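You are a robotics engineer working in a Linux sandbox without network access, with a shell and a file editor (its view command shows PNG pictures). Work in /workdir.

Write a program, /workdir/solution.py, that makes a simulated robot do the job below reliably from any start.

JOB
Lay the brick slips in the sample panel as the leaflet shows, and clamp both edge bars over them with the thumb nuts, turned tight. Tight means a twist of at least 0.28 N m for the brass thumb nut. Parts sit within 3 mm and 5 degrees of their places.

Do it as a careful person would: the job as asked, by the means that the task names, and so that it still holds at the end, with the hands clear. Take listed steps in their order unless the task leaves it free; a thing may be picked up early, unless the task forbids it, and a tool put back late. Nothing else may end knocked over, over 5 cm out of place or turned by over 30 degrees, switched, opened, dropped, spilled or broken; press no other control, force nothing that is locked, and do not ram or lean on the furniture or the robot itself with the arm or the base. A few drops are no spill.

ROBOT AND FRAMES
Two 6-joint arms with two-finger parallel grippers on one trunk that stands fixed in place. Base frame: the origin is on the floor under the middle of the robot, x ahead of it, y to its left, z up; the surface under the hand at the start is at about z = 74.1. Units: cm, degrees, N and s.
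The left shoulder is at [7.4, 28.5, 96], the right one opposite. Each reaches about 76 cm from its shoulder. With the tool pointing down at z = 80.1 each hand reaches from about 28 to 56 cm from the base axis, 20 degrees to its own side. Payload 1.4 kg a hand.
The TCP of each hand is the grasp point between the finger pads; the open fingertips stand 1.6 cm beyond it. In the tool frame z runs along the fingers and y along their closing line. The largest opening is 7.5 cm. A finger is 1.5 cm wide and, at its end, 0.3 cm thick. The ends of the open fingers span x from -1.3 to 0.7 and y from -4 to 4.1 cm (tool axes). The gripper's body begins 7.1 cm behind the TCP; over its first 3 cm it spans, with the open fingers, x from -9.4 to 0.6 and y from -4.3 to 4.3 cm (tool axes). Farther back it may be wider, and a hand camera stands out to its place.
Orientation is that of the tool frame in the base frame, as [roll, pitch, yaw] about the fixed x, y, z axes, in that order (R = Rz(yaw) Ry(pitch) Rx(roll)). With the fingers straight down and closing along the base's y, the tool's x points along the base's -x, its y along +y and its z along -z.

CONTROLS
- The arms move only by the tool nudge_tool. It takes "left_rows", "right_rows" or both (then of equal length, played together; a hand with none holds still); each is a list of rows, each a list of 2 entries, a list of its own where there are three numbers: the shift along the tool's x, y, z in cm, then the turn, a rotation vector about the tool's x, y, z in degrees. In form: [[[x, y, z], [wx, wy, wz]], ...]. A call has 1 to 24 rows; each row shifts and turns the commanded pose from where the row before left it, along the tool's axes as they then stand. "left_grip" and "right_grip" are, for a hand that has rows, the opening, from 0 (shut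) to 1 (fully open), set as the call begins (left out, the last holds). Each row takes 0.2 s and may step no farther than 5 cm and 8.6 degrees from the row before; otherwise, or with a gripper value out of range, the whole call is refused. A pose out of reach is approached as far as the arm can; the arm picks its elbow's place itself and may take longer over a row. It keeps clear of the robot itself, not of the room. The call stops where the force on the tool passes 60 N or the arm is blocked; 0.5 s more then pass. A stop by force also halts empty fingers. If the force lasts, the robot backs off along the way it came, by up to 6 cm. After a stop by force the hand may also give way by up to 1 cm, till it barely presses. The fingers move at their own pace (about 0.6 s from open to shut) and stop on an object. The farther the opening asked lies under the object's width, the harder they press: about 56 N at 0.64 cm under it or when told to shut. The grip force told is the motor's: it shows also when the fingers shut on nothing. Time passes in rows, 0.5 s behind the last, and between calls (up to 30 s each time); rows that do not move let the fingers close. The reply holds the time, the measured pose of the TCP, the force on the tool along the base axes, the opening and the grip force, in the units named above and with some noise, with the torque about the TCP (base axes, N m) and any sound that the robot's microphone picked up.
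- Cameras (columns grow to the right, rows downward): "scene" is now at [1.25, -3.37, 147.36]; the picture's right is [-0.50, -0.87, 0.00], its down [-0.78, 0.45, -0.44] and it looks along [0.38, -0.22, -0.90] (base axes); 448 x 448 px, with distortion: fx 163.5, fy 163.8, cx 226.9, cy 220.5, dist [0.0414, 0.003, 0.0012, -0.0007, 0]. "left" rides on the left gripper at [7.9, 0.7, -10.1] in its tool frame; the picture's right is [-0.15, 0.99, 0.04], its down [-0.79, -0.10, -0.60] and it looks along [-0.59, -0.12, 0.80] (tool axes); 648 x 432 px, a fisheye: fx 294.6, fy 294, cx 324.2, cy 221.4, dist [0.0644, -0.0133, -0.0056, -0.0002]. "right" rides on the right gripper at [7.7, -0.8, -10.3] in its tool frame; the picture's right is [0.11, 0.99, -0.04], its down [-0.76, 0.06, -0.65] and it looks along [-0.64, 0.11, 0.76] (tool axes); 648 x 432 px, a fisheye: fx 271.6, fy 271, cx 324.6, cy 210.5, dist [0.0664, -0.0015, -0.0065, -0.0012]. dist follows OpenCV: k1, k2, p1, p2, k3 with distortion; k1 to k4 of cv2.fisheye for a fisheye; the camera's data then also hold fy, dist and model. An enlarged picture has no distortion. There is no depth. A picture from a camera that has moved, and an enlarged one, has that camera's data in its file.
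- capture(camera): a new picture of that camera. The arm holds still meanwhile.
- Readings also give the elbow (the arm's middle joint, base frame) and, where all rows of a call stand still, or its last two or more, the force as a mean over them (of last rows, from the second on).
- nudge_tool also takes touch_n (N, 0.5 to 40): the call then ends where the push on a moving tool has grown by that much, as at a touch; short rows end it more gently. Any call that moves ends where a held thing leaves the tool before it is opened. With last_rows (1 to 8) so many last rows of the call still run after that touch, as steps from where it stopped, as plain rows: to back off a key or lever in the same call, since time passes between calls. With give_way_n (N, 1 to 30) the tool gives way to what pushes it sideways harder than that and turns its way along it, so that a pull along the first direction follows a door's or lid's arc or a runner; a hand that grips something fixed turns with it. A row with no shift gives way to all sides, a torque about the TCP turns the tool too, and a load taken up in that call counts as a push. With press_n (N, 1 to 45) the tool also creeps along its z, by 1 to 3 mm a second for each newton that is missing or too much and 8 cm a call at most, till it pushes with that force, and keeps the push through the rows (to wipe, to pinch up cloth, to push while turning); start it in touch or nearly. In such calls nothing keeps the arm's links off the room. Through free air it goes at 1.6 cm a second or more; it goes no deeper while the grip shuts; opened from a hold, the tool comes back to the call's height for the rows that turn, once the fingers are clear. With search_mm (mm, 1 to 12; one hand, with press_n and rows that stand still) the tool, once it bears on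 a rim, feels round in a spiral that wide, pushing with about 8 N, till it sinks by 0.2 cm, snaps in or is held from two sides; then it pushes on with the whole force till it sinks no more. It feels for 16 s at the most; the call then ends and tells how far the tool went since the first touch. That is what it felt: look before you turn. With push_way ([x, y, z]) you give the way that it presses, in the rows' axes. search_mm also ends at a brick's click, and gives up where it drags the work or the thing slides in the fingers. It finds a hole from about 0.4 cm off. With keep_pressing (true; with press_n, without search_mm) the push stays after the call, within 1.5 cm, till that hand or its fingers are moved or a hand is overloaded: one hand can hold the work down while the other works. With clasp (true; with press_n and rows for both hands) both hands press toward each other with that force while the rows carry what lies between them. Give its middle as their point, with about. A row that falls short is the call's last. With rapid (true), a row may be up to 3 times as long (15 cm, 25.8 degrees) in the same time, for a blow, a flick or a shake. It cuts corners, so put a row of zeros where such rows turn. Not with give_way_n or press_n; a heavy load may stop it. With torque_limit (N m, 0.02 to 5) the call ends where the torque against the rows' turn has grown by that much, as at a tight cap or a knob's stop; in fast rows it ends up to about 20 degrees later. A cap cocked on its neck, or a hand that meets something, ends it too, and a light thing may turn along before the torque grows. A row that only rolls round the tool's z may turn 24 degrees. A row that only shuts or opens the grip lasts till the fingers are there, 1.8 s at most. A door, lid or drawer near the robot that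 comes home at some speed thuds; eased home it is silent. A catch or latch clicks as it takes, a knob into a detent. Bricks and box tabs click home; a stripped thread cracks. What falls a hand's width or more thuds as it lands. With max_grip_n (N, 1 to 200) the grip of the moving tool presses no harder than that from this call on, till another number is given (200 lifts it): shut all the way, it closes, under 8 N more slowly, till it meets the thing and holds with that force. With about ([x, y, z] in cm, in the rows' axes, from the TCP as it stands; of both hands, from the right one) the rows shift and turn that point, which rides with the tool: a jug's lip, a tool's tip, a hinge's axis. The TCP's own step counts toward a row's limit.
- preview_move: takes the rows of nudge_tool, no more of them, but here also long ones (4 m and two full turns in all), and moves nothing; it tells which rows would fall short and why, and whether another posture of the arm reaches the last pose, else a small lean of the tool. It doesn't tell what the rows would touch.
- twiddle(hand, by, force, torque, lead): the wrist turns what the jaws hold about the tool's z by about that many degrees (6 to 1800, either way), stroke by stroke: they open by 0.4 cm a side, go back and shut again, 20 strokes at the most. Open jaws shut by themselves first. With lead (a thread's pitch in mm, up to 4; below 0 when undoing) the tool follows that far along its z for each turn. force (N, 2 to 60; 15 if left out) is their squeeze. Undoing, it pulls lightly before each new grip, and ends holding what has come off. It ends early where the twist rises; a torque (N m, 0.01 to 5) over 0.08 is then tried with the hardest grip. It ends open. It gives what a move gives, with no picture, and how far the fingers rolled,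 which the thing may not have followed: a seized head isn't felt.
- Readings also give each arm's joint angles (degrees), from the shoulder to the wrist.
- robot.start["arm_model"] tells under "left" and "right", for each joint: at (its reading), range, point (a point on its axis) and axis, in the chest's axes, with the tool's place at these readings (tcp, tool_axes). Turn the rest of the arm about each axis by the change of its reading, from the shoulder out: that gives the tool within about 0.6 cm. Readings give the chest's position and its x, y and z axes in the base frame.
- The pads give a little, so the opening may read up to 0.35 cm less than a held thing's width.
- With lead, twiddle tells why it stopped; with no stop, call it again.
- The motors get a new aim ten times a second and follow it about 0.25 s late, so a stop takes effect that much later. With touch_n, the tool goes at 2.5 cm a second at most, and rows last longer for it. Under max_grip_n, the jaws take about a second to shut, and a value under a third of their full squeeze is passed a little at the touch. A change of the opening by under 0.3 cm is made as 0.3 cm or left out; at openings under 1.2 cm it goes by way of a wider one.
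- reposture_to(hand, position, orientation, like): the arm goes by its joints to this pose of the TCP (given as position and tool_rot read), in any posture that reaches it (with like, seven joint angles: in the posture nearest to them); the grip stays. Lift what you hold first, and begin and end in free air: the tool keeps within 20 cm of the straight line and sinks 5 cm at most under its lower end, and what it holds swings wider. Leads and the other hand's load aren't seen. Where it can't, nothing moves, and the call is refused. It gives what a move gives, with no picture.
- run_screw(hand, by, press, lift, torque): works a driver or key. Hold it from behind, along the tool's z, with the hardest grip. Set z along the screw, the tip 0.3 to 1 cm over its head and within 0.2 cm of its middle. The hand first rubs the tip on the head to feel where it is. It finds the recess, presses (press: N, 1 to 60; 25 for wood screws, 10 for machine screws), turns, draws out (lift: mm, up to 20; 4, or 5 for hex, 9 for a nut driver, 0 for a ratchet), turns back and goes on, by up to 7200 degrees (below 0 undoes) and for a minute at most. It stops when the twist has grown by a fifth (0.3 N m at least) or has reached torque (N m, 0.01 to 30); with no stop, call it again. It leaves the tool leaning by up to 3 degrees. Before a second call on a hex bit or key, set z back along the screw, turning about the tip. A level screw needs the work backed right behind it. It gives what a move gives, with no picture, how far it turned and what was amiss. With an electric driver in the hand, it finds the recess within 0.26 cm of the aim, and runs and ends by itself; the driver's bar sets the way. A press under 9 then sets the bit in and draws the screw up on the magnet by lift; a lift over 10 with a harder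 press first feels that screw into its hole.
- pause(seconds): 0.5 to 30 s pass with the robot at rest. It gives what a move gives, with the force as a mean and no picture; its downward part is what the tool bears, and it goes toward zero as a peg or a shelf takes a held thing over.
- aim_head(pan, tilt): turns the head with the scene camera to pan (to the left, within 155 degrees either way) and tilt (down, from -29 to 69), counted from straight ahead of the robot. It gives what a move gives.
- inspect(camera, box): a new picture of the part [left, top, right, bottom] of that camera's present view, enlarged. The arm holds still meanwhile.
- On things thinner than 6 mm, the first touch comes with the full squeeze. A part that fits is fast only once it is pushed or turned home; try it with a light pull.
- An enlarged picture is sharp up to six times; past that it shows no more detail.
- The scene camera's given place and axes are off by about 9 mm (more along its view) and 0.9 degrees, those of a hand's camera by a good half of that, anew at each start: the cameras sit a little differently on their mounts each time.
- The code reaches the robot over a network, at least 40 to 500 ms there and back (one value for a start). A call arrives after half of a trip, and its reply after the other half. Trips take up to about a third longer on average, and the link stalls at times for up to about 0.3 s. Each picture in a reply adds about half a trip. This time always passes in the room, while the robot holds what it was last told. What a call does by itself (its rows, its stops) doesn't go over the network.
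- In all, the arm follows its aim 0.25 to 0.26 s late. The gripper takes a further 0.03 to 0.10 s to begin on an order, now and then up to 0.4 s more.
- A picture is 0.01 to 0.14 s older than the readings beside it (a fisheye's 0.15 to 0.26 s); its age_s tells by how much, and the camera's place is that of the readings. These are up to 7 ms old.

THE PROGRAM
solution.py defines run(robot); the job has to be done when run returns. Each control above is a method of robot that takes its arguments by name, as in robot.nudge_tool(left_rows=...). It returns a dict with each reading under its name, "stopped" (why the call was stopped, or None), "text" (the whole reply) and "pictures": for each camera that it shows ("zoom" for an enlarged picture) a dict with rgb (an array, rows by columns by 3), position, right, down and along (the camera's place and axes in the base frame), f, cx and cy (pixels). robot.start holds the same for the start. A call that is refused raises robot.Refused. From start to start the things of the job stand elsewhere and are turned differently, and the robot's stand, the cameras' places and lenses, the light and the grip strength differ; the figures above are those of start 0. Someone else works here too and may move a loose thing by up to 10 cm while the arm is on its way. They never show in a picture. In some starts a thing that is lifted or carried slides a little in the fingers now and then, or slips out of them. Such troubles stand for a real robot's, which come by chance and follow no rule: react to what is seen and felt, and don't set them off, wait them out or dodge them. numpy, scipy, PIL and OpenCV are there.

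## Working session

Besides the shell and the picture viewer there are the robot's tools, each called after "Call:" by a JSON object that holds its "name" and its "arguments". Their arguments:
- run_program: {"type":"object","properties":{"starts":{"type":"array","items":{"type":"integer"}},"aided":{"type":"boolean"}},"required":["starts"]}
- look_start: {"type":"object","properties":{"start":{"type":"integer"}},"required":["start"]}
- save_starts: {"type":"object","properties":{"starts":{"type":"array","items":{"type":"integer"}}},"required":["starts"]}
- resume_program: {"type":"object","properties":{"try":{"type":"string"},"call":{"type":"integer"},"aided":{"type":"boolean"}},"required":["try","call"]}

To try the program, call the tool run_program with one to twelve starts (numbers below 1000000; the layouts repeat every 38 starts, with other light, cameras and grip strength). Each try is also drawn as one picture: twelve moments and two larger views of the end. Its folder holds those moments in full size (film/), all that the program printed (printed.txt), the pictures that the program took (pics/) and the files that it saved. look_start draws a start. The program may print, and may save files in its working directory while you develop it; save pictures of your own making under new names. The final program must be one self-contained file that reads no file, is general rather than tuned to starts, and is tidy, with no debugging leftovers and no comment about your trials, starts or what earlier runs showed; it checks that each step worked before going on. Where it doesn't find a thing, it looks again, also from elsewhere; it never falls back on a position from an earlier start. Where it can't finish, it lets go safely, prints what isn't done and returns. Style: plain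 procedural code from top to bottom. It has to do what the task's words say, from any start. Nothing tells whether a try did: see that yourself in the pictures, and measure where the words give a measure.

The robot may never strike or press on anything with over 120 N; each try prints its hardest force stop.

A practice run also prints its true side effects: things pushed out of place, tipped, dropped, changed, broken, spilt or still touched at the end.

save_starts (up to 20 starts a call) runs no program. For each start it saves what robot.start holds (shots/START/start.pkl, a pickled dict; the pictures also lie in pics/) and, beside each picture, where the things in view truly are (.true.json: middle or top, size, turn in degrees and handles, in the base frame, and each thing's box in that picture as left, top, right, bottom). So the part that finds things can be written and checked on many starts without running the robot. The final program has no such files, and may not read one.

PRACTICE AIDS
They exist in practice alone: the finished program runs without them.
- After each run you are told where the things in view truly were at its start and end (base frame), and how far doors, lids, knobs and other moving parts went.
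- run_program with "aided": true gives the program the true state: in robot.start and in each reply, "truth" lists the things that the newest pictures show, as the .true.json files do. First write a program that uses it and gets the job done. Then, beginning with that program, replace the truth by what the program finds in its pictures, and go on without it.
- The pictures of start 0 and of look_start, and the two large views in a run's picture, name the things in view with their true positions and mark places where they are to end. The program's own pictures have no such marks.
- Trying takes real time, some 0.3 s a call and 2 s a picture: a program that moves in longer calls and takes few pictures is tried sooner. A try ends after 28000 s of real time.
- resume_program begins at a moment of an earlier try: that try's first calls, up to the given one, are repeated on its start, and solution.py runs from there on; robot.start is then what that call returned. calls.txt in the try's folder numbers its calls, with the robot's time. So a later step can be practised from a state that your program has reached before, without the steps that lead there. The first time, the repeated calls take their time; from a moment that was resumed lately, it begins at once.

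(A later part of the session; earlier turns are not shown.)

View /workdir/runs/049_start19/film.png

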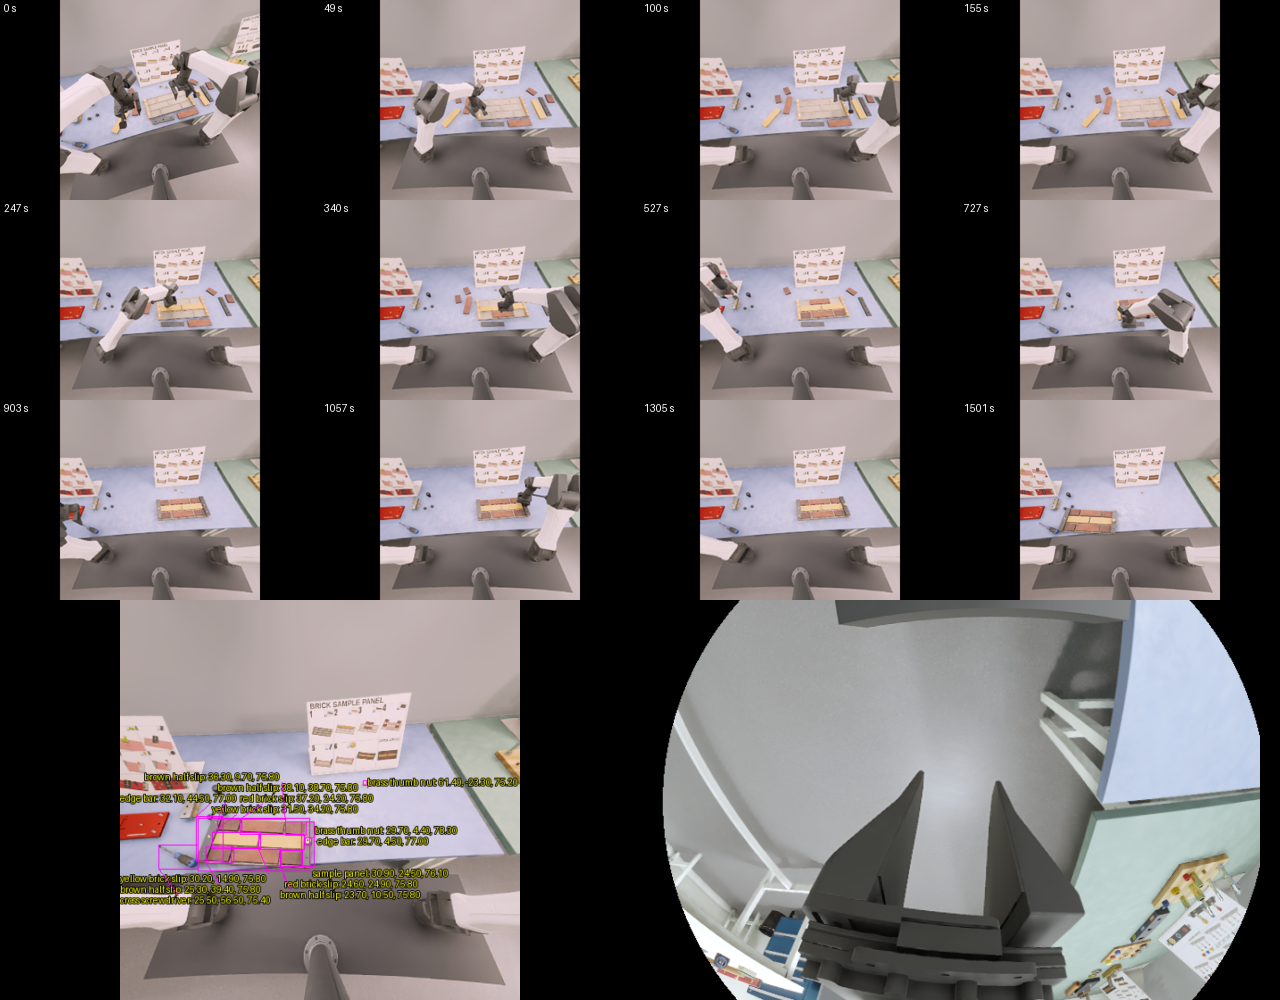

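```bash
cd /workdir && cat src/f_skills.py
```

```text
# ---------------------------------------------------------------- handling parts

FOUND = 0.42


def fit_panel(picture, hand, guess):
    """The panel's pose as this arm sees it."""
    near = apply(inv(guess), hand_pose(hand)[:3, 3])
    for shift, turn in ((0.2, 0.5), (0.7, 1.0)):
        panel, score = fit(picture, guess, panel_edges, (shift, shift, 0.2, 0.4, 0.4, turn), near)
        if score > 0.3:
            return panel
    raise Trouble("the panel is not where it was")


def sight_part(robot, hand, part, shift, turn, other_guesses=()):
    """Brings a loose part's pose up to date from the hand's camera."""
    picture, tilt = look(robot, hand), 4 if part.get("perched") else 0.4
    spread = np.array([shift, shift, 0.15 + 0.2 * shift, tilt, tilt, turn])
    fits = []
    for widening in (1, 1.6, 2.5, 0.5):
        fits += [fit_part(picture, part["kind"], guess, widening * spread) for guess in (part["pose"], *other_guesses)]
        T, score = max(fits, key=lambda found: found[1])
        if score > 0.6:
            break
    if score < FOUND:
        forget(part)
        raise Trouble(f"the {part['kind']} is not where it was")
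    part["pose"] = T


def check_grip(hand, kind):
    """A nut on its rim may also be held by its faces."""
    widths = size_of(kind)[1:3 if kind == "thumb nut" else 2]
    if np.abs(arms[hand]["opening"] + 0.12 - widths).min() > 0.45:
        raise Trouble(f"the {kind} is not in the fingers")


def sight_load(robot, hand, high_up=False):
    """Measures how the part sits in the fingers. The smallest change that explains the picture
    is taken, the more so close to the panel: a turn between the pads first, then a slide. Gives
    the picture, with the part masked."""
    load, picture = arms[hand]["load"], look(robot, hand)
    kind, pads = load["kind"], apply(inv(load["pose"]), FINGERTIP - (0, 0, 0.4))
    check_grip(hand, kind)
    changes = [((0.006, 0.003, 0.003, 0.05, 2, 0.05), 0), ((0.25, 0.05, 0.18, 0.4, 3, 0.3), 0.005 if high_up else 0.06),
               ((1.2, 0.1, 0.5, 1.5, 8, 0.5), 0.08)]
    if kind == "thumb nut":
        changes[1:] = [((0.2, 0.2, 0.05, 0.5, 0.5, 0), 0.04)]
    best, seen = 0.25, hand_pose(hand) @ load["pose"]
    foot_shows = seen[2, 3] > table_height() + 2 * world["scale"]
    for spread, margin in changes:
        T, score = fit_part(picture, kind, hand_pose(hand) @ load["pose"], spread, pads, foot_shows)
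        if score > best + margin:
            best, seen = score, T
        if best > max(load["score"] - 0.12, 0.52) and (margin or not high_up):
            break
    if best < 0.3 and kind != "thumb nut":
        raise Trouble(f"the {kind} sits badly in the fingers")
    load.update(pose=inv(hand_pose(hand)) @ seen, score=max(load["score"], best))
    blot(picture, apply(seen, corners(kind)), 4)
    return picture


def approach(robot, hand, part, grip):
    """Brings the open hand over a loose part. Tells whether that lies the way it was thought to:
    a nut may be on its rim, or upside down, which looks like upright from straight above."""
    expected, others = part["pose"], []
    if part["kind"] == "thumb nut":
        on_rim = pose(turn=xyz(z=np.arange(0, 360, 20))) @ stance(90)
        others = ground_under(expected) @ ([*on_rim, stance(180)] + [stance(0)] * (tipping(expected) == 90))
    travel(robot, hand, raised(expected @ grip, 6), opening_for(part["kind"]))
    sight_part(robot, hand, part, 0.8, 3, others)
    return length(gap(expected, part["pose"])[3:]) < 15


def grasp(robot, hand, part, grip):
    """Goes down to the part below the hand by sight and shuts the fingers on it."""
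    kind = part["kind"]
    move(robot, hand, raised(part["pose"] @ grip, 2.2))
    sight_part(robot, hand, part, 0.25, 1)
    goal = part["pose"] @ grip
    settle(robot, hand, raised(goal, 2.2), 0.25, 1.2, 1.5)
    move(robot, hand, goal, touch_n=25)
    for across in (0.6, 0.2 if kind == "thumb nut" else 0.35):
        too_low = max(gap(hand_pose(hand), goal)[2], 0)
        settle(robot, hand, raised(goal, -too_low - 0.15), across, 0.32, 2, 5)
    if not is_within(gap(hand_pose(hand), raised(goal, -0.3)), 0.6, 0.65, 3):
        raise Trouble(f"the fingers do not get round the {kind}")
    set_opening(robot, hand, 0)
    check_grip(hand, kind)


def pick_up(robot, hand, part, grip):
    grasp(robot, hand, part, grip)
    held = inv(hand_pose(hand)) @ part["pose"]
    held[1, 3] = 0
    arms[hand]["load"] = {"kind": part["kind"], "pose": held, "score": 0, "stance": stance(tipping(part["pose"]))}
    forget(part)
    move(robot, hand, raised(hand_pose(hand), 4))
    sight_load(robot, hand, high_up=True)


def open_and_leave(robot, hand, width):
    """Takes the strain off the arm, opens just enough to let go, and rises."""
    send(robot, hand, [arms[hand]["read"]] * 5, width + 0.45)
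    arms[hand]["load"] = None
    move(robot, hand, raised(hand_pose(hand), 5.5))


def line_up(robot, hand, panel, target, across):
    """Brings the held part to a pose in free air, given in the panel's frame, by sight. Gives
    the panel's pose as last seen."""
    load = arms[hand]["load"]
    move(robot, hand, panel @ target @ inv(load["pose"]))
    for _ in range(4):
        panel = fit_panel(sight_load(robot, hand), hand, panel)
        miss = gap(hand_pose(hand) @ load["pose"], panel @ target)
        if is_within(miss, across, 0.4, 3) and abs(miss[5]) * size_of(load["kind"])[0] < 100 * across:
            break
        settle(robot, hand, panel @ target @ inv(load["pose"]), 0.8 * across, 0.33, 0.6, 4)
    return panel


def carry_over(robot, hand, target):
    """Brings the held part well above a pose in the panel's frame. Gives the panel's pose as seen."""
    load = arms[hand]["load"]
    travel(robot, hand, world["panel"] @ raised(target, 3.8) @ inv(load["pose"]))
    panel = fit_panel(sight_load(robot, hand, high_up=True), hand, world["panel"])
    settle(robot, hand, panel @ raised(target, 3.8) @ inv(load["pose"]), 0.25, 0.9, 1)
    return panel


def sight_seated(robot, hand, kind, panel, target, doubt):
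    """Looks at a part just let go. Gives the panel's pose, the part's pose on it, and whether
    resting on the pocket's rim explains the picture better, by doubt, than lying flat."""
    picture = look(robot, hand)
    around = dict(picture, usable=picture["usable"].copy())
    blot(around, apply(panel @ target, corners(kind, 0.3)), 2)
    panel = fit_panel(around, hand, panel)
    stances = [(np.eye(4), 0)]
    for out in [(1, 0, 0), (-1, 0, 0), (0, 1, 0), (0, -1, 0)] * (kind != "edge bar"):
        slope = np.degrees(0.74 / abs(size_of(kind) @ out))
        stances.append((pose(0.42 * np.array(out) + (0, 0, 0.37), slope * np.cross(out, (0, 0, 1))), doubt))
    fits = [fit_part(picture, kind, panel @ target @ stance, (0.1, 0.1, 0.02, 0.1, 0.1, 0.6), loose=False) for stance, _ in stances]
    best = np.argmax([score - handicap for (_, score), (_, handicap) in zip(fits, stances)])
    if fits[best][1] < 0.3:
        raise Trouble(f"the {kind} is not seen in its place")
    return panel, inv(panel) @ fits[best][0], best > 0


def bed_in(robot, hand, seat, panel, target, grip):
    """Rubs a slip to and fro under the fingertips, which takes it off its pocket's rim, and checks
    that a slip or bar lies flat in its seat."""
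    kind, T, way = SEATS[seat][0], target, (panel @ target)[:3, 0]
    touch = raised(grip, size_of(kind)[2] - apply(grip, FINGERTIP)[2])
    for doubt in (0.12, 0.18, 0.25):
        if kind != "edge bar":
            set_opening(robot, hand, 0)
            draw(robot, hand, panel @ T @ touch, [far * way / length(way) for far in (0.8, -1.6)])
        panel, T, perched = sight_seated(robot, hand, kind, panel, target, doubt)
        if not perched:
            world["seated"][seat] = T
            return
        way = gap(panel @ T, panel @ target)[:3] * [1, 1, 0]
    raise Trouble(f"the {kind} rests on the rim of its pocket")


def seat_load(robot, hand, seat, target):
    """Lowers the held slip or bar into its seat and lets go."""
    load = arms[hand]["load"]
    kind, panel = load["kind"], carry_over(robot, hand, target)
    mouth, across = (2.35, 0.1) if kind == "edge bar" else (1.3, 0.14)
    for _ in range(4):
        panel = line_up(robot, hand, panel, raised(target, mouth), across)
        # With a deep grip the fingertips come down on the ribs before the slip reaches the floor.
        tips = apply(inv(load["pose"]), finger_points(0))[:, 2].min()
        rest = 0 if kind == "edge bar" else max(0.75 * world["scale"] - tips, 0)
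        for above in [*np.linspace(mouth, rest - 0.1, round(2 * mouth) + 1)[1:], rest - 0.1]:
            goal = panel @ raised(target, above) @ inv(load["pose"])
            if not move(robot, hand, goal, touch_n=25) or gap(goal, hand_pose(hand))[2] > 0.7:
                break
        panel = fit_panel(sight_load(robot, hand), hand, panel)
        miss = apply(inv(panel @ target) @ hand_pose(hand) @ load["pose"], corners(kind)[:4]) - corners(kind)[:4]
        if miss[:, 2].max() < rest + 0.35 and np.abs(miss[:, :2].mean(0)).max() < 0.35:
            break
    else:
        move(robot, hand, raised(hand_pose(hand), 4))
        raise Trouble(f"the {kind} does not go into its place")
    open_and_leave(robot, hand, size_of(kind)[1])
    bed_in(robot, hand, seat, panel, target, inv(load["pose"]))


def set_down(robot, hand, spot):
    """Puts the held part on a free spot of the table."""
    load = arms[hand]["load"]
    travel(robot, hand, raised(spot, 4) @ inv(load["pose"]))
    check_grip(hand, load["kind"])
    with suppress(Trouble):
        sight_load(robot, hand)
    move(robot, hand, raised(spot, 1.5) @ inv(load["pose"]))
    move(robot, hand, raised(spot, -0.3) @ inv(load["pose"]), touch_n=25)
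    world["parts"].append({"kind": load["kind"], "pose": ground_under(spot) @ stance(tipping(spot))})
    open_and_leave(robot, hand, size_of(load["kind"])[1] + 1)


def draw(robot, hand, touch, shifts, force=7):
    """Presses the shut fingers down at a pose, draws them along and rises. Gives how far they went."""
    arm, ramp = arms[hand], 1 + force // 2
    move(robot, hand, raised(touch, 1.2))
    move(robot, hand, raised(touch, -0.2), touch_n=25)
    going = send(robot, hand, [arm["aim"]] * ramp, push=xyz(z=-force))
    for shift in shifts:
        aims = [pose(share * shift) @ arm["aim"] for share in np.linspace(0, 1, int(5 + length(shift) / 0.7))]
        going = going and send(robot, hand, aims, push=force * (0.6 * shift / length(shift) - xyz(z=1)))
    send(robot, hand, [arm["aim"]] * ramp)
    gone = apply(hand_pose(hand) - touch, FINGERTIP) * [1, 1, 0]
    move(robot, hand, raised(hand_pose(hand), 5.5))
    return gone


def slide(robot, hand, part, press, shift):
    """Draws a part over the table under the shut fingers. Where they might slip off it, they go only a little way."""
    travel(robot, hand, raised(part["pose"] @ press, 5), 0)
    sight_part(robot, hand, part, 0.8, 3)
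    before = part["pose"]
    force = 7 if slant(before @ press) < 35 else 14 + 2 * world["failures"]
    if slant(before @ press) > PAD_TILT + 3:
        shift = shift * 1.5 / length(shift)
    part["pose"] = pose(draw(robot, hand, before @ press, [shift], force)) @ before
    sight_part(robot, hand, part, 1.0, 8)
    if length(gap(before, part["pose"])[:2]) < 0.3 * length(shift):
        raise Trouble(f"the {part['kind']} does not slide")


# ---------------------------------------------------------------- the thumb nuts

# The twist that counts as tight and the twist aimed at, in N m beyond that of a nut running free.
TIGHT, TWIST_AIM = 0.3, 0.4
# The least and the most turning that brings a nut down on its bar.
NUT_RUN = (1100, 2900)
NUT_GRIP = tip_pose((-0.25, 0, 0.65))


def round_nut(hand, nut, turns):
    """The hand's poses round a nut at these angles."""
    return nut @ pose(turn=xyz(z=turns)) @ inv(arms[hand]["load"]["pose"])


def widest_stroke(hand, nut, grip):
    """The longest run of angles, clockwise, through which the hand turns easily round a nut."""
    turns = np.arange(360, -180, -6)
    cost = strain(hand, raised(nut, 0.4) @ pose(turn=xyz(z=turns)) @ grip, opening_for("thumb nut"))
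    windows = [slice(first, first + count) for first in range(60) for count in (25, 21, 17, 13, 9, 5)]
    return turns[min(windows, key=lambda window: cost[window].max() + 150 / len(cost[window]))]


def swing(robot, hand, nut, turns, opening, **options):
    aims = link_poses(hand, readings_for(hand, round_nut(hand, nut, turns))[0])[-1]
    return send(robot, hand, aims, opening, **options)


def start_nut(robot, hand, seat, turns):
    """Sets the held nut on its stud and turns it until a light pull does not lift it off. Gives
    the pose of its seat as this arm sees it."""
    arm, target = arms[hand], seat_pose(seat) @ pose(turn=(0, 0, turns[0]))
    panel = carry_over(robot, hand, target)
    for aside in [(0, 0)] * 3 + [(0.25, 0), (-0.25, 0), (0, 0.25), (0, -0.25)]:
        panel = line_up(robot, hand, panel, pose((*aside, 1.6)) @ target, 0.12)
        nut = panel @ pose(xyz(*aside)) @ seat_pose(seat)
        for above in (1.1, 0.8, 0.55, 0.3):
            move(robot, hand, round_nut(hand, raised(nut, above), turns[0]), touch_n=25)
            height = gap(nut, hand_pose(hand) @ arm["load"]["pose"])[2]
            if above + 0.3 < height < 1.25:
                break
        swing(robot, hand, raised(nut, height), turns, 0, push=xyz(z=-2.5), torque_limit=0.4)
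        pressed = hand_pose(hand) @ arm["load"]["pose"]
        send(robot, hand, [raised(arm["read"], 0.6)] * 7, push=xyz(z=4))
        rise = gap(pressed, hand_pose(hand) @ arm["load"]["pose"])[2]
        send(robot, hand, [arm["read"]] * 3)
        if rise < 0.55 and length(gap(nut, pressed)[:2]) < 0.6:
            return panel @ seat_pose(seat)
        swing(robot, hand, raised(nut, 2.2), np.r_[[turns[-1]] * 3, turns[::-1]], 0)
    raise Trouble("the thumb nut does not take the thread")


def fresh_grip(robot, hand, nut, turns):
    """Opens round a nut, turns back to the start of the stroke, shuts again and takes up the play."""
    now = turns[length(gap(hand_pose(hand), round_nut(hand, nut, turns))[:, 3:]).argmin()]
    back = np.linspace(now, turns[0], int(2 + (turns[0] - now) / 17))
    swing(robot, hand, nut, np.r_[now, now, back], opening_for("thumb nut"), rapid=True)
    settle(robot, hand, round_nut(hand, nut, turns[0]), 0.4, 0.45, 3, 3)
    swing(robot, hand, nut, turns[0] - np.r_[0, 0, 0, 0, 3], 0)
    check_grip(hand, "thumb nut")


def tighten(robot, hand, nut, turns, running):
    """Turns a nut on in small steps until the twist is reached or the pads slip. Tells whether it is tight."""
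    fresh_grip(robot, hand, nut, turns)
    twists = [0, 0]
    for turn in np.arange(turns[0] - 5, max(turns[-1], turns[0] - 50), -2.5):
        swing(robot, hand, nut, [turn], 0)
        twists.append(arms[hand]["twist"] - running)
        steady = np.convolve(twists, np.ones(3) / 3, "valid")
        runs_free, slips = len(steady) > 2 and steady[-1] < 0.1, steady[-1] < steady.max() - 0.07
        if steady[-1] > TWIST_AIM or runs_free or slips:
            break
    return steady.max() > TIGHT


def run_down(robot, hand, seat, nut, turns, turned):
    """Runs a nut, already turned so far, down its stud stroke by stroke and turns it tight."""
    arm, running = arms[hand], []
    arm["load"] = {"kind": "thumb nut", "pose": inv(NUT_GRIP)}
    part = {"kind": "thumb nut", "pose": world["panel"] @ seat_pose(seat)}
    world["parts"].append(part)
    try:
        for turned in range(turned, NUT_RUN[1], np.ptp(turns)):
            fresh_grip(robot, hand, nut, turns)
            if turned < NUT_RUN[0]:
                free = swing(robot, hand, nut, turns[2::2], 0, torque_limit=0.35, rapid=True)
            else:
                free = swing(robot, hand, nut, turns[1:], 0, torque_limit=0.22)
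            if free and arm["twist"] < np.median(running + [arm["twist"]]) + 0.12:
                running.append(arm["twist"])
            elif tighten(robot, hand, nut, turns, np.median(running or [0.1])):
                forget(part)
                world["seated"][seat] = seat_pose(seat)
                return
        raise Trouble("the thumb nut does not come tight")
    finally:
        open_and_leave(robot, hand, opening_for("thumb nut"))


def screw_on(robot, hand, seat):
    """Screws the held nut onto its stud."""
    load = arms[hand]["load"]
    load["pose"] = pose(load["pose"][:3, 3]) @ DOWN
    turns = widest_stroke(hand, world["panel"] @ seat_pose(seat), inv(load["pose"]))
    run_down(robot, hand, seat, start_nut(robot, hand, seat, turns), turns, np.ptp(turns))


def finish_in_place(robot, hand, seat, target, grip):
    """Goes back to a part that lies at its seat, and beds it in or turns it tight."""
    kind = SEATS[seat][0]
    if kind == "thumb nut":
        turns = widest_stroke(hand, world["panel"] @ seat_pose(seat), NUT_GRIP)
        target, grip = seat_pose(seat), pose(turn=(0, 0, turns[0])) @ NUT_GRIP
    travel(robot, hand, raised(world["panel"] @ target @ grip, 5.5), opening_for(kind))
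    panel = fit_panel(look(robot, hand), hand, world["panel"])
    if kind == "thumb nut":
        for above in (3, 0.3):
            settle(robot, hand, raised(panel @ target @ grip, above), 0.3, 0.5, 2)
        run_down(robot, hand, seat, panel @ target, turns, NUT_RUN[0])
    else:
        bed_in(robot, hand, seat, panel, target, grip)
```

```bash
cd /workdir && cat tools/lg.sh; tools/lg.sh 049_start19 505 545 220
```

```text
#!/bin/bash
awk -F'[][ ]' -v a=$2 -v b=$3 '$2>=a && $2<=b' /workdir/runs/$1/out.txt | cut -c1-${4:-135}
[505 t781]   move [0.06 0.03 0.01 0.13 0.03 0.05] lead [0.02 0.48 0.43] [-3.2, -2.3, -1.6]
[505 t781]   settle True 3 [0.06 0.03 0.02 0.13 0.03 0.05]
[506 t781]    fit#318 fit_part 0.63 [-0.    0.    0.    0.    0.03 -0.02]
[506 t781]    fit#319 fit_panel 0.70 [-0.01 -0.03  0.11 -0.1   0.01 -0.05]
[506 t781]   lined 11 [ 0.04 -0.03 -0.12  0.08 -0.14 -0.01] true [ 0.09  0.05 -0.1   1.  ]
[507 t782]   move [-0.15 -0.18 -0.2  -0.44  0.5   0.06] lead [-0.15  0.3   0.2 ] [0.2, 0.6, -0.3]
[508 t783]   move [ 0.   -0.03 -0.26 -0.15  0.2   0.08] lead [-0.12  0.24 -0.04] [-0.6, 0.8, -0.1]
[509 t784]   move [ 0.01  0.09  0.12 -0.11 -0.41 -0.32] lead [-0.14  0.36  0.1 ] [2.7, 4.7, -1.0]
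[510 t785]   move [-0.02  0.03 -0.13  0.05 -0.1   0.47] lead [-0.01  0.21 -0.04] [3.1, 2.6, -1.3]
[511 t786]   move [-0.01  0.01 -0.18 -0.07 -0.01 -0.06] lead [-0.01  0.21 -0.22] [1.6, 0.3, 1.4]
[512 t787]   move [-0.01  0.01 -0.16  0.03  0.1  -0.05] lead [-0.02  0.22 -0.38] [1.1, 1.7, 1.8]
[513 t787]    fit#320 fit_part 0.58 [-0.    0.    0.    0.   -0.14 -0.02]
[513 t787]    fit#321 fit_panel 0.56 [-0.06  0.   -0.   -0.07 -0.01 -0.1 ]
[515 t791]   move [-0.11 -0.11  0.1   0.1  -0.11  0.  ] lead [-0.14  0.32 -0.04] [0.7, 0.1, -2.1]
[516 t791]    fit#322 fit_panel 0.63 [ 0.09  0.03 -0.    0.07 -0.09  0.15]
[516 t791]    fit#323 fit_part 0.54 [-0.03  0.03  0.03  0.   -0.09  0.04]
[516 t791] SEATED right 8 26 [-0.03 -0.03  0.03  0.09  0.    0.04] true [0.09 0.05 0.05 0.  ]
[518 t801]   travel right 2 [  1.49 -55.61  97.6 ] [-101.    3.  103.   71.   93.    3.]
[522 t801] SURVEY [0, 1, 2, 3, 4, 5, 6, 7, 8, 9] [ 42.35 -21.62  74.04] [('t', [63.4, -19.0]), ('t', [60.7, -24.8])] 
[522 t801] ADVANCE thumb nut
[524 t814]   travel right 2 [ 60.66 -24.84  81.97] [  13.   72.   27.   78.   92. -103.]
[525 t814] NUTSEEN 0 [ 62.02 -24.95   0.26] 0.0 #324 0.75 0.34 0.22 [([61.3, -22.8, 74.7], 0), ([64.0, -17.0, 74.7], 0)]
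[526 t816]   move [ 1.19  0.03  0.03  0.04 -0.08 -0.25] lead [0.15 0.07 0.03] [-9.2, -1.7, 1.8]
[527 t816] NUTSEEN 0 [ 62.2  -24.91   0.23] 0.0 #325 0.83 0.00 0.00 [([61.3, -22.8, 74.7], 0), ([64.0, -17.0, 74.7], 0)]
[528 t818]   move [ 0.63 -0.08 -0.16 -0.23  1.02 -0.17] lead [-0.2  -0.06 -0.16] [2.3, 0.2, -0.2]
[529 t819]   move [ 0.27 -0.    0.28 -0.   -0.39 -0.13] lead [ 0.03 -0.03  0.15] [5.7, 2.9, -0.4]
[530 t820]   move [ 0.22  0.06 -0.14  0.2  -0.32  0.26] lead [0.24 0.03 0.01] [-1.6, 0.1, 2.6]
[531 t821]   move [ 0.09 -0.02  0.09  0.01 -0.17 -0.11] lead [ 0.31 -0.03  0.1 ] [-0.9, 0.6, 1.7]
[531 t821]   settle True 3 [ 1.05  0.06 -0.08  0.01 -0.17 -0.11]
[531 t821] TROUBLE in pick_up the fingers do not get round the thumb nut
[531 t821] TROUBLE in seat_one the fingers do not get round the thumb nut
[532 t823]   move [-0.22  0.14  0.21 -0.08 -0.26  0.35] lead [ 0.04 -0.03  0.33] [11.4, 2.4, -1.7]
[533 t824]   move [ 0.06  0.01 -0.07  0.01 -0.    0.02] lead [ 0.09 -0.04  0.26] [9.3, 2.5, -0.1]
[535 t833]   travel right 2 [  1.49 -55.61  97.6 ] [-101.    2.  102.   72.   93.    3.]
[539 t833] SURVEY [0, 1, 2, 3, 4, 5, 6, 7, 8, 9] [ 42.35 -21.62  74.04] [('t', [63.4, -19.0])] MISSING
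[541 t845]   travel right 2 [ 20.81 -26.86  92.64] [  6. -33. 139.  71.  92. 115.]
[542 t845] SEARCH [ 19.   -33.62  74.04] 3 [('t', [63.4, -19.0])]
[544 t855]   travel right 2 [  1.49 -55.61  97.6 ] [-101.    2.  103.   72.   93.    3.]
```

```bash
cd /workdir && cat src/d_plan.py
```

```text
# ---------------------------------------------------------------- free space

# Maps of the table have x along their rows and y along their columns.
MAP_CORNER, MAP_CELL, MAP_SHAPE = np.array([-10.0, -100.0]), 0.4, (280, 440)
# The robot's trunk, and two corners of its plate, which overhangs the table.
TRUNK = np.array([(x, y, z) for x in (-10, 13.5) for y in (-40.5, 40.5) for z in (70, 92)])
TRUNK_PLATE = (-10, -45.4, 77.5), (17.1, 45.4, 85)
# The front, side and top of the zone that the controller keeps the arms out of, and its underside.
TRUNK_ZONE, TRUNK_ZONE_FLOOR = np.array([16.3, 44.6, 87.5]), 78
TRAVEL_HEIGHT = 8.5


def map_points():
    return MAP_CORNER + MAP_CELL * np.moveaxis(np.indices(MAP_SHAPE), 0, -1)


def map_value(grid, points):
    cell = np.clip(np.round((points[..., :2] - MAP_CORNER) / MAP_CELL).astype(int), 0, np.array(MAP_SHAPE) - 1)
    return grid[cell[..., 0], cell[..., 1]]


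def map_patch(points):
    """The cells under a convex body."""
    cells = np.int32(np.round((points[:, :2] - MAP_CORNER) / MAP_CELL))[:, ::-1]
    return cv2.fillConvexPoly(np.zeros(MAP_SHAPE, np.uint8), cv2.convexHull(np.ascontiguousarray(cells)), 1) > 0


def disc(radius):
    return cv2.getStructuringElement(cv2.MORPH_ELLIPSE, (2 * round(radius) + 1,) * 2)


def heights_of(bodies):
    return np.max([map_patch(body) * (body[:, 2].max() - table_height()) for body in bodies], 0)


def panel_heights():
    return heights_of([apply(world["panel"] @ T, corners(kind)) for kind, T in panel_solids() + [("panel", np.eye(4))]])


def map_obstacles(without=None):
    """Maps the height of everything over the table, as it is and with a margin round it."""
    loose = [apply(part["pose"], corners(part["kind"])) for part in world["parts"] if part is not without]
    shoulders = [shoulder(hand) + xyz((-4, 4, 4, -4), (-4, -4, 4, 4), 4) for hand in SIDE]
    heights = np.maximum(heights_of(loose + shoulders + [TRUNK]), np.maximum(world["clutter"], panel_heights() if "panel" in world else 0))
    world["heights"], world["heights with margin"] = heights, cv2.dilate(heights, disc(1.6 / MAP_CELL))
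    world["room"] = (cv2.distanceTransform(np.uint8(heights == 0), cv2.DIST_L2, 5) - 0.5) * MAP_CELL


def room_round(kind, T):
    """How far a part at each of these poses would be from the nearest other thing."""
    x, y, _ = corners(kind)[2]
    footprint = xyz(*np.meshgrid(np.linspace(-x, x, int(2 + 1.3 * x)), np.linspace(-y, y, int(2 + y)))).reshape(-1, 3)
    return map_value(world["room"], apply(T, footprint)).min(-1)


def finger_points(opening):
    outline = [(0.6, 0.3, 1.6), (-0.8, 0.3, 1.5), (-2.0, 0.2, -0.3), (0.7, 0.5, 0), (-3.9, 0.3, -3.4), (0.7, 2.0, -4.7)]
    return np.array([(x, way * (y + opening / 2), z) for way in (-1, 1) for x, y, z in outline])


def body_points(hand, T, joints, opening):
    """The outermost points of the camera (four), the gripper and the wrist's motors, for each hand pose."""
    gripper = [(x, way * y, z) for x in (-9.4, -4.4, 0.6) for way in (-1, 1) for y, z in ((opening / 2 + 2.55, -5), (4.3, -7.3))]
    gripper += [(1.5, 0, -4), (1.2, 0, -8), (2.5, 0, -19)]
    camera = [arms[hand]["mount"][:3, 3] + (x, y, z) for x, z in ((0.9, 0.7), (2.4, -1.2)) for y in (-1.2, 1.2)]
    motors = [(-11, y, z) for y, z in ((0, 3), (0, -3), (3, 0), (-3, 0))] + [(x, y, z) for x, z in ((-5, 0), (-4, -8), (4, -8), (4, 2)) for y in (-4, 4)]
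    wrist = pose(apply(T, [-WRIST_TO_TCP])[:, 0], xyz(z=-SIDE[hand] * joints[:, 0])) @ pose(turn=xyz(y=joints[:, 1:4].sum(1)))
    return np.concatenate([apply(T, camera + gripper), apply(wrist, motors)], 1)


def room_to_trunk(hand, joints, opening, sink):
    """How far the hand, as its joints read, stays out of the zone round the trunk."""
    T = link_poses(hand, joints)[-1]
    points = np.concatenate([body_points(hand, T, joints, opening), apply(T, finger_points(opening))], 1)
    beyond = xyz(points[..., 0], np.abs(points[..., 1]), points[..., 2] - sink) - TRUNK_ZONE
    beyond[:, :4] += 1
    return np.maximum(beyond.max(-1), TRUNK_ZONE_FLOOR - points[..., 2]).min(-1)


def strain(hand, T, opening=FULL_OPENING, sink=0.5):
    """How awkward each hand pose is: infinite where it is out of reach or would touch something.
    The arm may have to be commanded lower by sink."""
    joints, spare = readings_for(hand, T)
    leeway = np.minimum(joints - JOINT_RANGE[:, 0], JOINT_RANGE[:, 1] - joints).min(-1)
    fine = (spare > 0.25) & (leeway > 2)
    cost = np.full(spare.shape, np.inf)
    T, joints, spare, leeway = T[fine], joints[fine], spare[fine], leeway[fine]
    fingers, body = apply(T, finger_points(opening)), body_points(hand, T, joints, opening)
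    finger_room = (fingers[..., 2] - map_value(world["heights"], fingers)).min(-1) - table_height()
    body_room = (body[..., 2] - map_value(world["heights with margin"], body)).min(-1) - table_height()
    near, trunk_room = T[:, 0, 3] < 36, np.full(len(T), 9.0)
    trunk_room[near] = room_to_trunk(hand, joints[near], opening, sink)
    awkward = (4 * np.exp(-spare) + 3 * np.exp(-leeway / 6) + np.maximum(spare - 30, 0) / 4
               + 6 * np.exp(-np.abs(body_room) / 1.2) + 7 * np.exp(-np.abs(trunk_room)))
    for barred in arms[hand]["barred"]:
        unlike = (((T - barred) / [0.35, 0.35, 0.35, 6]) ** 2).sum((1, 2))
        awkward = np.where(unlike < 0.4, np.inf, np.maximum(awkward, 15 * np.exp(-unlike)))
    cost[fine] = np.where((finger_room > -0.25) & (body_room > 0.8) & (trunk_room > 0.3), awkward, np.inf)
    return cost


def tip_pose(place, yaw=0, tilt=0, roll=0):
    """The hand with its fingertips at a place, pointing ahead along yaw by tilt from straight down."""
    return pose(place, xyz(z=yaw)) @ pose(turn=-xyz(y=tilt)) @ pose(turn=xyz(z=roll)) @ DOWN @ pose(-FINGERTIP)


def to_polar(hand, T):
    """A hand pose as seen from the shoulder: bearing, radius, height and turn from straight down."""
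    tip = apply(T, FINGERTIP) - shoulder(hand)
    bearing = np.degrees(np.arctan2(tip[1], tip[0]))
    return np.r_[bearing, length(tip[:2]), tip[2], turn_of(pose(turn=(0, 0, -bearing)) @ T @ DOWN)]


def from_polar(hand, polar):
    swing = pose(shoulder(hand), xyz(z=polar[..., 0]))
    return swing @ pose(xyz(polar[..., 1], 0, polar[..., 2]), polar[..., 3:]) @ DOWN @ pose(-FINGERTIP)


def tip_height(T):
    return (T @ np.r_[FINGERTIP, 1])[..., 2] - table_height()


def in_reach(hand, T):
    """A hand pose in free air, drawn toward the shoulder where the arm would run out of stretch."""
    short = np.maximum(np.clip(0.2 * (tip_height(T) - 3), 0, 1.2) - readings_for(hand, T)[1], 0)
    toward = (shoulder(hand) - T[..., :3, 3]) * [1, 1, 0]
    return pose(toward * (short / length(toward))[..., None]) @ T


def lifted(hand, T):
    """A hand pose raised to the height for travel."""
    return in_reach(hand, raised(T, np.maximum(TRAVEL_HEIGHT - tip_height(T), 0)))


def sweep(hand, stops):
    """Closely spaced hand poses through stops given in polar form."""
    legs = []
    for start, end in zip(stops, stops[1:]):
        count = int(1 + length((end - start) / [3.5, 3, 2, 7, 7, 7]))
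        legs.append(start + (end - start) * np.arange(1, count + 1)[:, None] / count)
    return from_polar(hand, np.vstack(legs))


def route(hand, start, goal, opening):
    """A free way from one hand pose to another: up, round the shoulder, and down."""
    first, last = to_polar(hand, lifted(hand, start)), to_polar(hand, lifted(hand, goal))
    detours = [[]]
    for rise in (0, 6):
        for radius in (48, 40, 32, 25):
            for upright in (1, 0):
                detours.append([np.r_[end[0], radius, max(first[2], last[2]) + rise, end[3:] * upright] for end in (first, last)])
    costs = []
    for detour in detours:
        strains = strain(hand, sweep(hand, [first] + detour + [last]), opening)
        tight_start = np.isfinite(strains).argmax()
        costs.append(100 * tight_start + (strains[tight_start:] + 1).sum())
    if min(costs) > 1000:
        raise Trouble("there is no free way for the arm")
    return sweep(hand, [to_polar(hand, start), first] + detours[np.argmin(costs)] + [last, to_polar(hand, goal)])


# ---------------------------------------------------------------- choosing grips

# How far the fingertips go below a part's top, and where along it they may hold it. A long slip
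# is held toward the end nearer the hand's camera, so that this end stays in view.
GRIP_DEPTH = {"yellow slip": 0.9, "red slip": 0.9, "half slip": 0.8, "edge bar": 0.75, "thumb nut": 1.15}
GRIP_PLACES = {"yellow slip": (3.2, 4.5), "red slip": (3.2, 4.5), "half slip": (0.5, -1.5, 2.5),
               "edge bar": (0.5, -1.5, 2.5), "thumb nut": (0,)}
# Tilted farther than this, the shut fingers touch with their slippery backs instead of their pads.
PAD_TILT = 43


def variety(count):
    """Chance costs, which make a step go another way after it has failed."""
    return world["chance"].uniform(0, min(world["failures"], 3), count)


def grips_for(kind):
    """Hand poses in a part's frame, and how poor a grip each is."""
    turns, tilts = (0, 180), (-20, -10, 0, 10, 18, 25, 31, 36)
    if kind == "thumb nut":
        turns, tilts = np.arange(0, 360, 15), tilts + (40, 44, 47, 50)
    turn, tilt, place = (a.ravel() for a in np.meshgrid(turns, tilts, GRIP_PLACES[kind]))
    tip = xyz(-place, 0, SIZE[kind][2] - GRIP_DEPTH[kind]) * world["scale"] + xyz(z=0.5 * np.abs(np.sin(np.radians(tilt))))
    return pose(turn=xyz(z=turn)) @ tip_pose(tip, 0, tilt), (tilt / 20) ** 2 + 0.5 * np.abs(place - GRIP_PLACES[kind][0])


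def same_looks(kind):
    """The turns that leave a part as it was."""
    return pose(turn=xyz(z=np.arange(0, 360, 15 if kind == "thumb nut" else 180)))


def opening_for(kind):
    return min(size_of(kind)[1] + 1.5, FULL_OPENING)


def grip_strain(hand, T, opening, sink=0.5):
    """The strain of going down to hand poses from the height for travel."""
    cost = strain(hand, T, opening, sink)
    cost[cost < np.inf] += 0.5 * strain(hand, lifted(hand, T[cost < np.inf]), opening)
    return cost


def seat_strain(hand, kind, seats, grips):
    """For each grip: the least strain of seating the part with it, and the seat and pose for that."""
    choices = [(seat, seat_pose(seat) @ turn) for seat in seats for turn in same_looks(kind)]
    hands = raised(world["panel"] @ np.array([T for _, T in choices])[:, None] @ grips, 1.0)
    costs = grip_strain(hand, hands, size_of(kind)[1])
    if kind == "thumb nut":
        for swing in (-25, 25):
            costs += strain(hand, hands @ pose(turn=(0, 0, swing)), size_of(kind)[1])
        costs[:, slant(grips) > 1] = np.inf
    # Each arm takes the seats on its own side first.
    costs += np.array([[-0.15 * SIDE[hand] * (world["panel"][:3, :3] @ T[:3, 3])[1]] for _, T in choices])
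    return costs.min(0), [choices[i] for i in costs.argmin(0)]


def free_spots(kind, turn_step=30):
    """Poses on the bare table where a part can be put down for a new grip."""
    x, y, turn = (a.ravel() for a in np.meshgrid(np.arange(20, 62, 3), np.arange(-66, 45, 3), np.arange(0, 360, turn_step)))
    spots = pose(xyz(x, y, table_height()), xyz(z=turn))
    return spots[(room_round(kind, spots) > 1.8) & map_value(world["table"], apply(spots, corners(kind))).all(1)]


def righting_grips(tip):
    """Hand poses round a nut that lies tipped over, in its frame, and how poor a grip each is.
    Only those straight across its head are good."""
    turns = (0, 180) if tip == 180 else np.add.outer((0, 90, 180, 270), (-20, 0, 20))
    turn, tilt = (a.ravel() for a in np.meshgrid(turns, (-30, 0, 25, 45)))
    hands = tip_pose(apply(stance(tip), xyz(z=NUT_HEAD * world["scale"])), turn, tilt) @ pose((0, 0, 0.55))
    too_low = 0.2 - apply(hands, finger_points(0))[..., 2].min(1)
    return inv(stance(tip)) @ raised(hands, np.maximum(too_low, 0)), 9 * (turn % 180 != 0)


def plan_righting(part):
    """The next move for a nut on its rim or upside down. It is taken with the hand tilted one way
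    and put down with the hand tilted the other way, or first put where a hand can do that."""
    kind, tip, opening = part["kind"], tipping(part["pose"]), opening_for(part["kind"])
    (grips, poor), turns, spots = righting_grips(tip), same_looks(kind)[:1 if tip == 90 else None], free_spots(kind)
    there = {(hand, by): grip_strain(hand, spots[:, None] @ stance(tip - by) @ grips, opening) + poor for hand in SIDE for by in (0, 75)}
    onward = np.min([(there[hand, 0] + there[hand, 75].min(0)).min(1) for hand in SIDE], 0) + 6
    remote = 0.05 * length(spots[:, :3, 3] - part["pose"][:3, 3]) + 6 / room_round(kind, spots) + variety(len(spots))
    plans = []
    for (hand, by), put in there.items():
        take = grip_strain(hand, part["pose"] @ turns[:, None] @ grips, opening) + variety(len(grips))
        total = take.min(0) + put + remote[:, None] + (poor if by else onward[:, None])
        spot, best = np.unravel_index(total.argmin(), total.shape)
        turn = turns[take[:, best].argmin()]
        plans.append((total[spot, best], hand, turn @ grips[best], None, spots[spot] @ stance(tip - by) @ inv(turn)))
    return min(plans, key=lambda plan: plan[0])


def plan_move(part, away_from=None):
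    """The best next move for a part, straight to a seat or to a spot from which it can be seated:
    (cost, hand, grip, seat or None, pose there). With away_from, it only makes room for that part."""
    kind = part["kind"]
    map_obstacles(part)
    if tipping(part["pose"]):
        return plan_righting(part)
    grips, poor = grips_for(kind)
    take, put, plans = {}, {}, []
    for hand in SIDE:
        take[hand] = poor + grip_strain(hand, part["pose"] @ grips, opening_for(kind)) + variety(len(grips)) + variety(1)
        put[hand], where = seat_strain(hand, kind, open_seats(kind), grips)
        best = np.argmin(take[hand] + put[hand] + poor)
        plans.append(((take[hand] + put[hand] + poor)[best], hand, grips[best], *where[best]))
    spots = free_spots(kind, 360 if kind == "thumb nut" else 30)
    if away_from:
        plans, spots = [(np.inf, None, None, None, None)], spots[length(spots[:, :3, 3] - away_from["pose"][:3, 3]) > 30]
    if min(plan[0] for plan in plans) > 6 and len(spots) and np.isfinite(list(take.values())).any():
        there = {hand: grip_strain(hand, spots[:, None] @ grips, opening_for(kind)) for hand in SIDE}
        onward = np.min([(there[hand] + 2 * poor + put[hand]).min(1) for hand in SIDE], 0)
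        by_second_spot = [(there[hand] + poor + (there[hand] + onward[:, None]).min(0)).min(1) + 6 for hand in SIDE]
        onward = np.min([onward] + by_second_spot, 0) + 0.03 * length(spots[:, :3, 3] - part["pose"][:3, 3])
        for hand in SIDE:
            total = take[hand] + there[hand] + onward[:, None] + 6
            spot, best = np.unravel_index(total.argmin(), total.shape)
            plans.append((total[spot, best], hand, grips[best], None, spots[spot]))
    return min(plans, key=lambda plan: plan[0])


def best_press(hand, part, shift):
    """The least strain of drawing a part along, and the hand's pose in the part's frame for that.
    The fingertips press ahead of the middle, so that the part trails straight."""
    size, way = size_of(part["kind"]), shift @ part["pose"][:3, :3]
    foremost = way * ((size[:2] / 2 - 1.2) / (np.abs(way[:2]) + 1e-9)).min()
    bearing = to_polar(hand, tip_pose(part["pose"][:3, 3]))[0]
    ahead, yaw, tilt, roll = (a.ravel() for a in np.meshgrid((0.25, 1), (bearing, 0), (-30, -15, 0, 15, 30, PAD_TILT, 50, 58, 64), np.arange(-105, 106, 15)))
    presses = tip_pose(apply(part["pose"], ahead[:, None] * foremost + xyz(z=size[2])), yaw, tilt, roll)
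    cost = sum(grip_strain(hand, pose(share * shift) @ presses, 0, 3) for share in (0, 0.5, 1)) / 3
    cost += ahead + (tilt / 40) ** 2 + 5 * (tilt > PAD_TILT) + (roll / 120) ** 2 + variety(len(cost))
    return cost.min(), inv(part["pose"]) @ presses[cost.argmin()]


def plan_slide(part):
    """The first stroke of sliding a part, under the shut fingers, to where it can be gripped:
    (cost, hand, the hand's pose in the part's frame, shift)."""
    kind, start = part["kind"], part["pose"]
    map_obstacles(part)

    def strokes(step, lengths):
        angle, far = np.meshgrid(np.radians(np.arange(0, 360, step)), lengths)
        return xyz(far * np.cos(angle), far * np.sin(angle)).reshape(-1, 3)

    def tightness(before, shifts):
        way = pose(before[:, None] + shifts[:, None] * np.linspace(0.1, 1, 10)[:, None]) @ start
        room = room_round(kind, way)
        free = (room.min(1) > min(0.5, room_round(kind, start) - 0.1)) & (room[:, -1] > 0.5)
        on_table = way[:, -1, 0, 3] > min(start[0, 3] - 0.1, 22)
        return np.where(free & on_table, length(shifts) * (0.15 + 0.5 * np.exp(-room).mean(1)), np.inf)

    first, second = strokes(6, (1.5, 3, 5, 8, 11, 15, 19, 23, 28)), strokes(45, (0, 3, 6, 10))[7:]
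    cost = tightness(0 * first, first)
    first, cost = np.repeat(first[cost < np.inf], len(second), 0), np.repeat(cost[cost < np.inf], len(second))
    second = np.resize(second, first.shape)
    cost = cost + tightness(first, second) + 0.7 * second.any(1) + variety(len(cost))
    first, second, cost = first[cost < np.inf], second[cost < np.inf], cost[cost < np.inf]
    ends, index = np.unique(np.round((first + second) / [1, 2, 1]) * [1, 2, 1], axis=0, return_inverse=True)
    grips, poor = grips_for(kind)
    there = (pose(ends) @ start)[:, None] @ grips[poor < 2]
    cost += np.min([(grip_strain(hand, there, opening_for(kind) + 1) + poor[poor < 2]).min(1) for hand in SIDE], 0)[index]

    plans = [(np.inf, None, None, None)]
    for _ in range(30):
        if not np.isfinite(cost).any():
            break
        best = cost.argmin()
        shift = first[best] * min(1, 12 / length(first[best]))
        for hand in SIDE:
            effort, press = best_press(hand, part, shift)
            plans.append((effort + cost[best], hand, press, shift))
        cost[length(first - first[best]) < 0.1 * length(first[best])] = np.inf
    return min(plans, key=lambda plan: plan[0])
```

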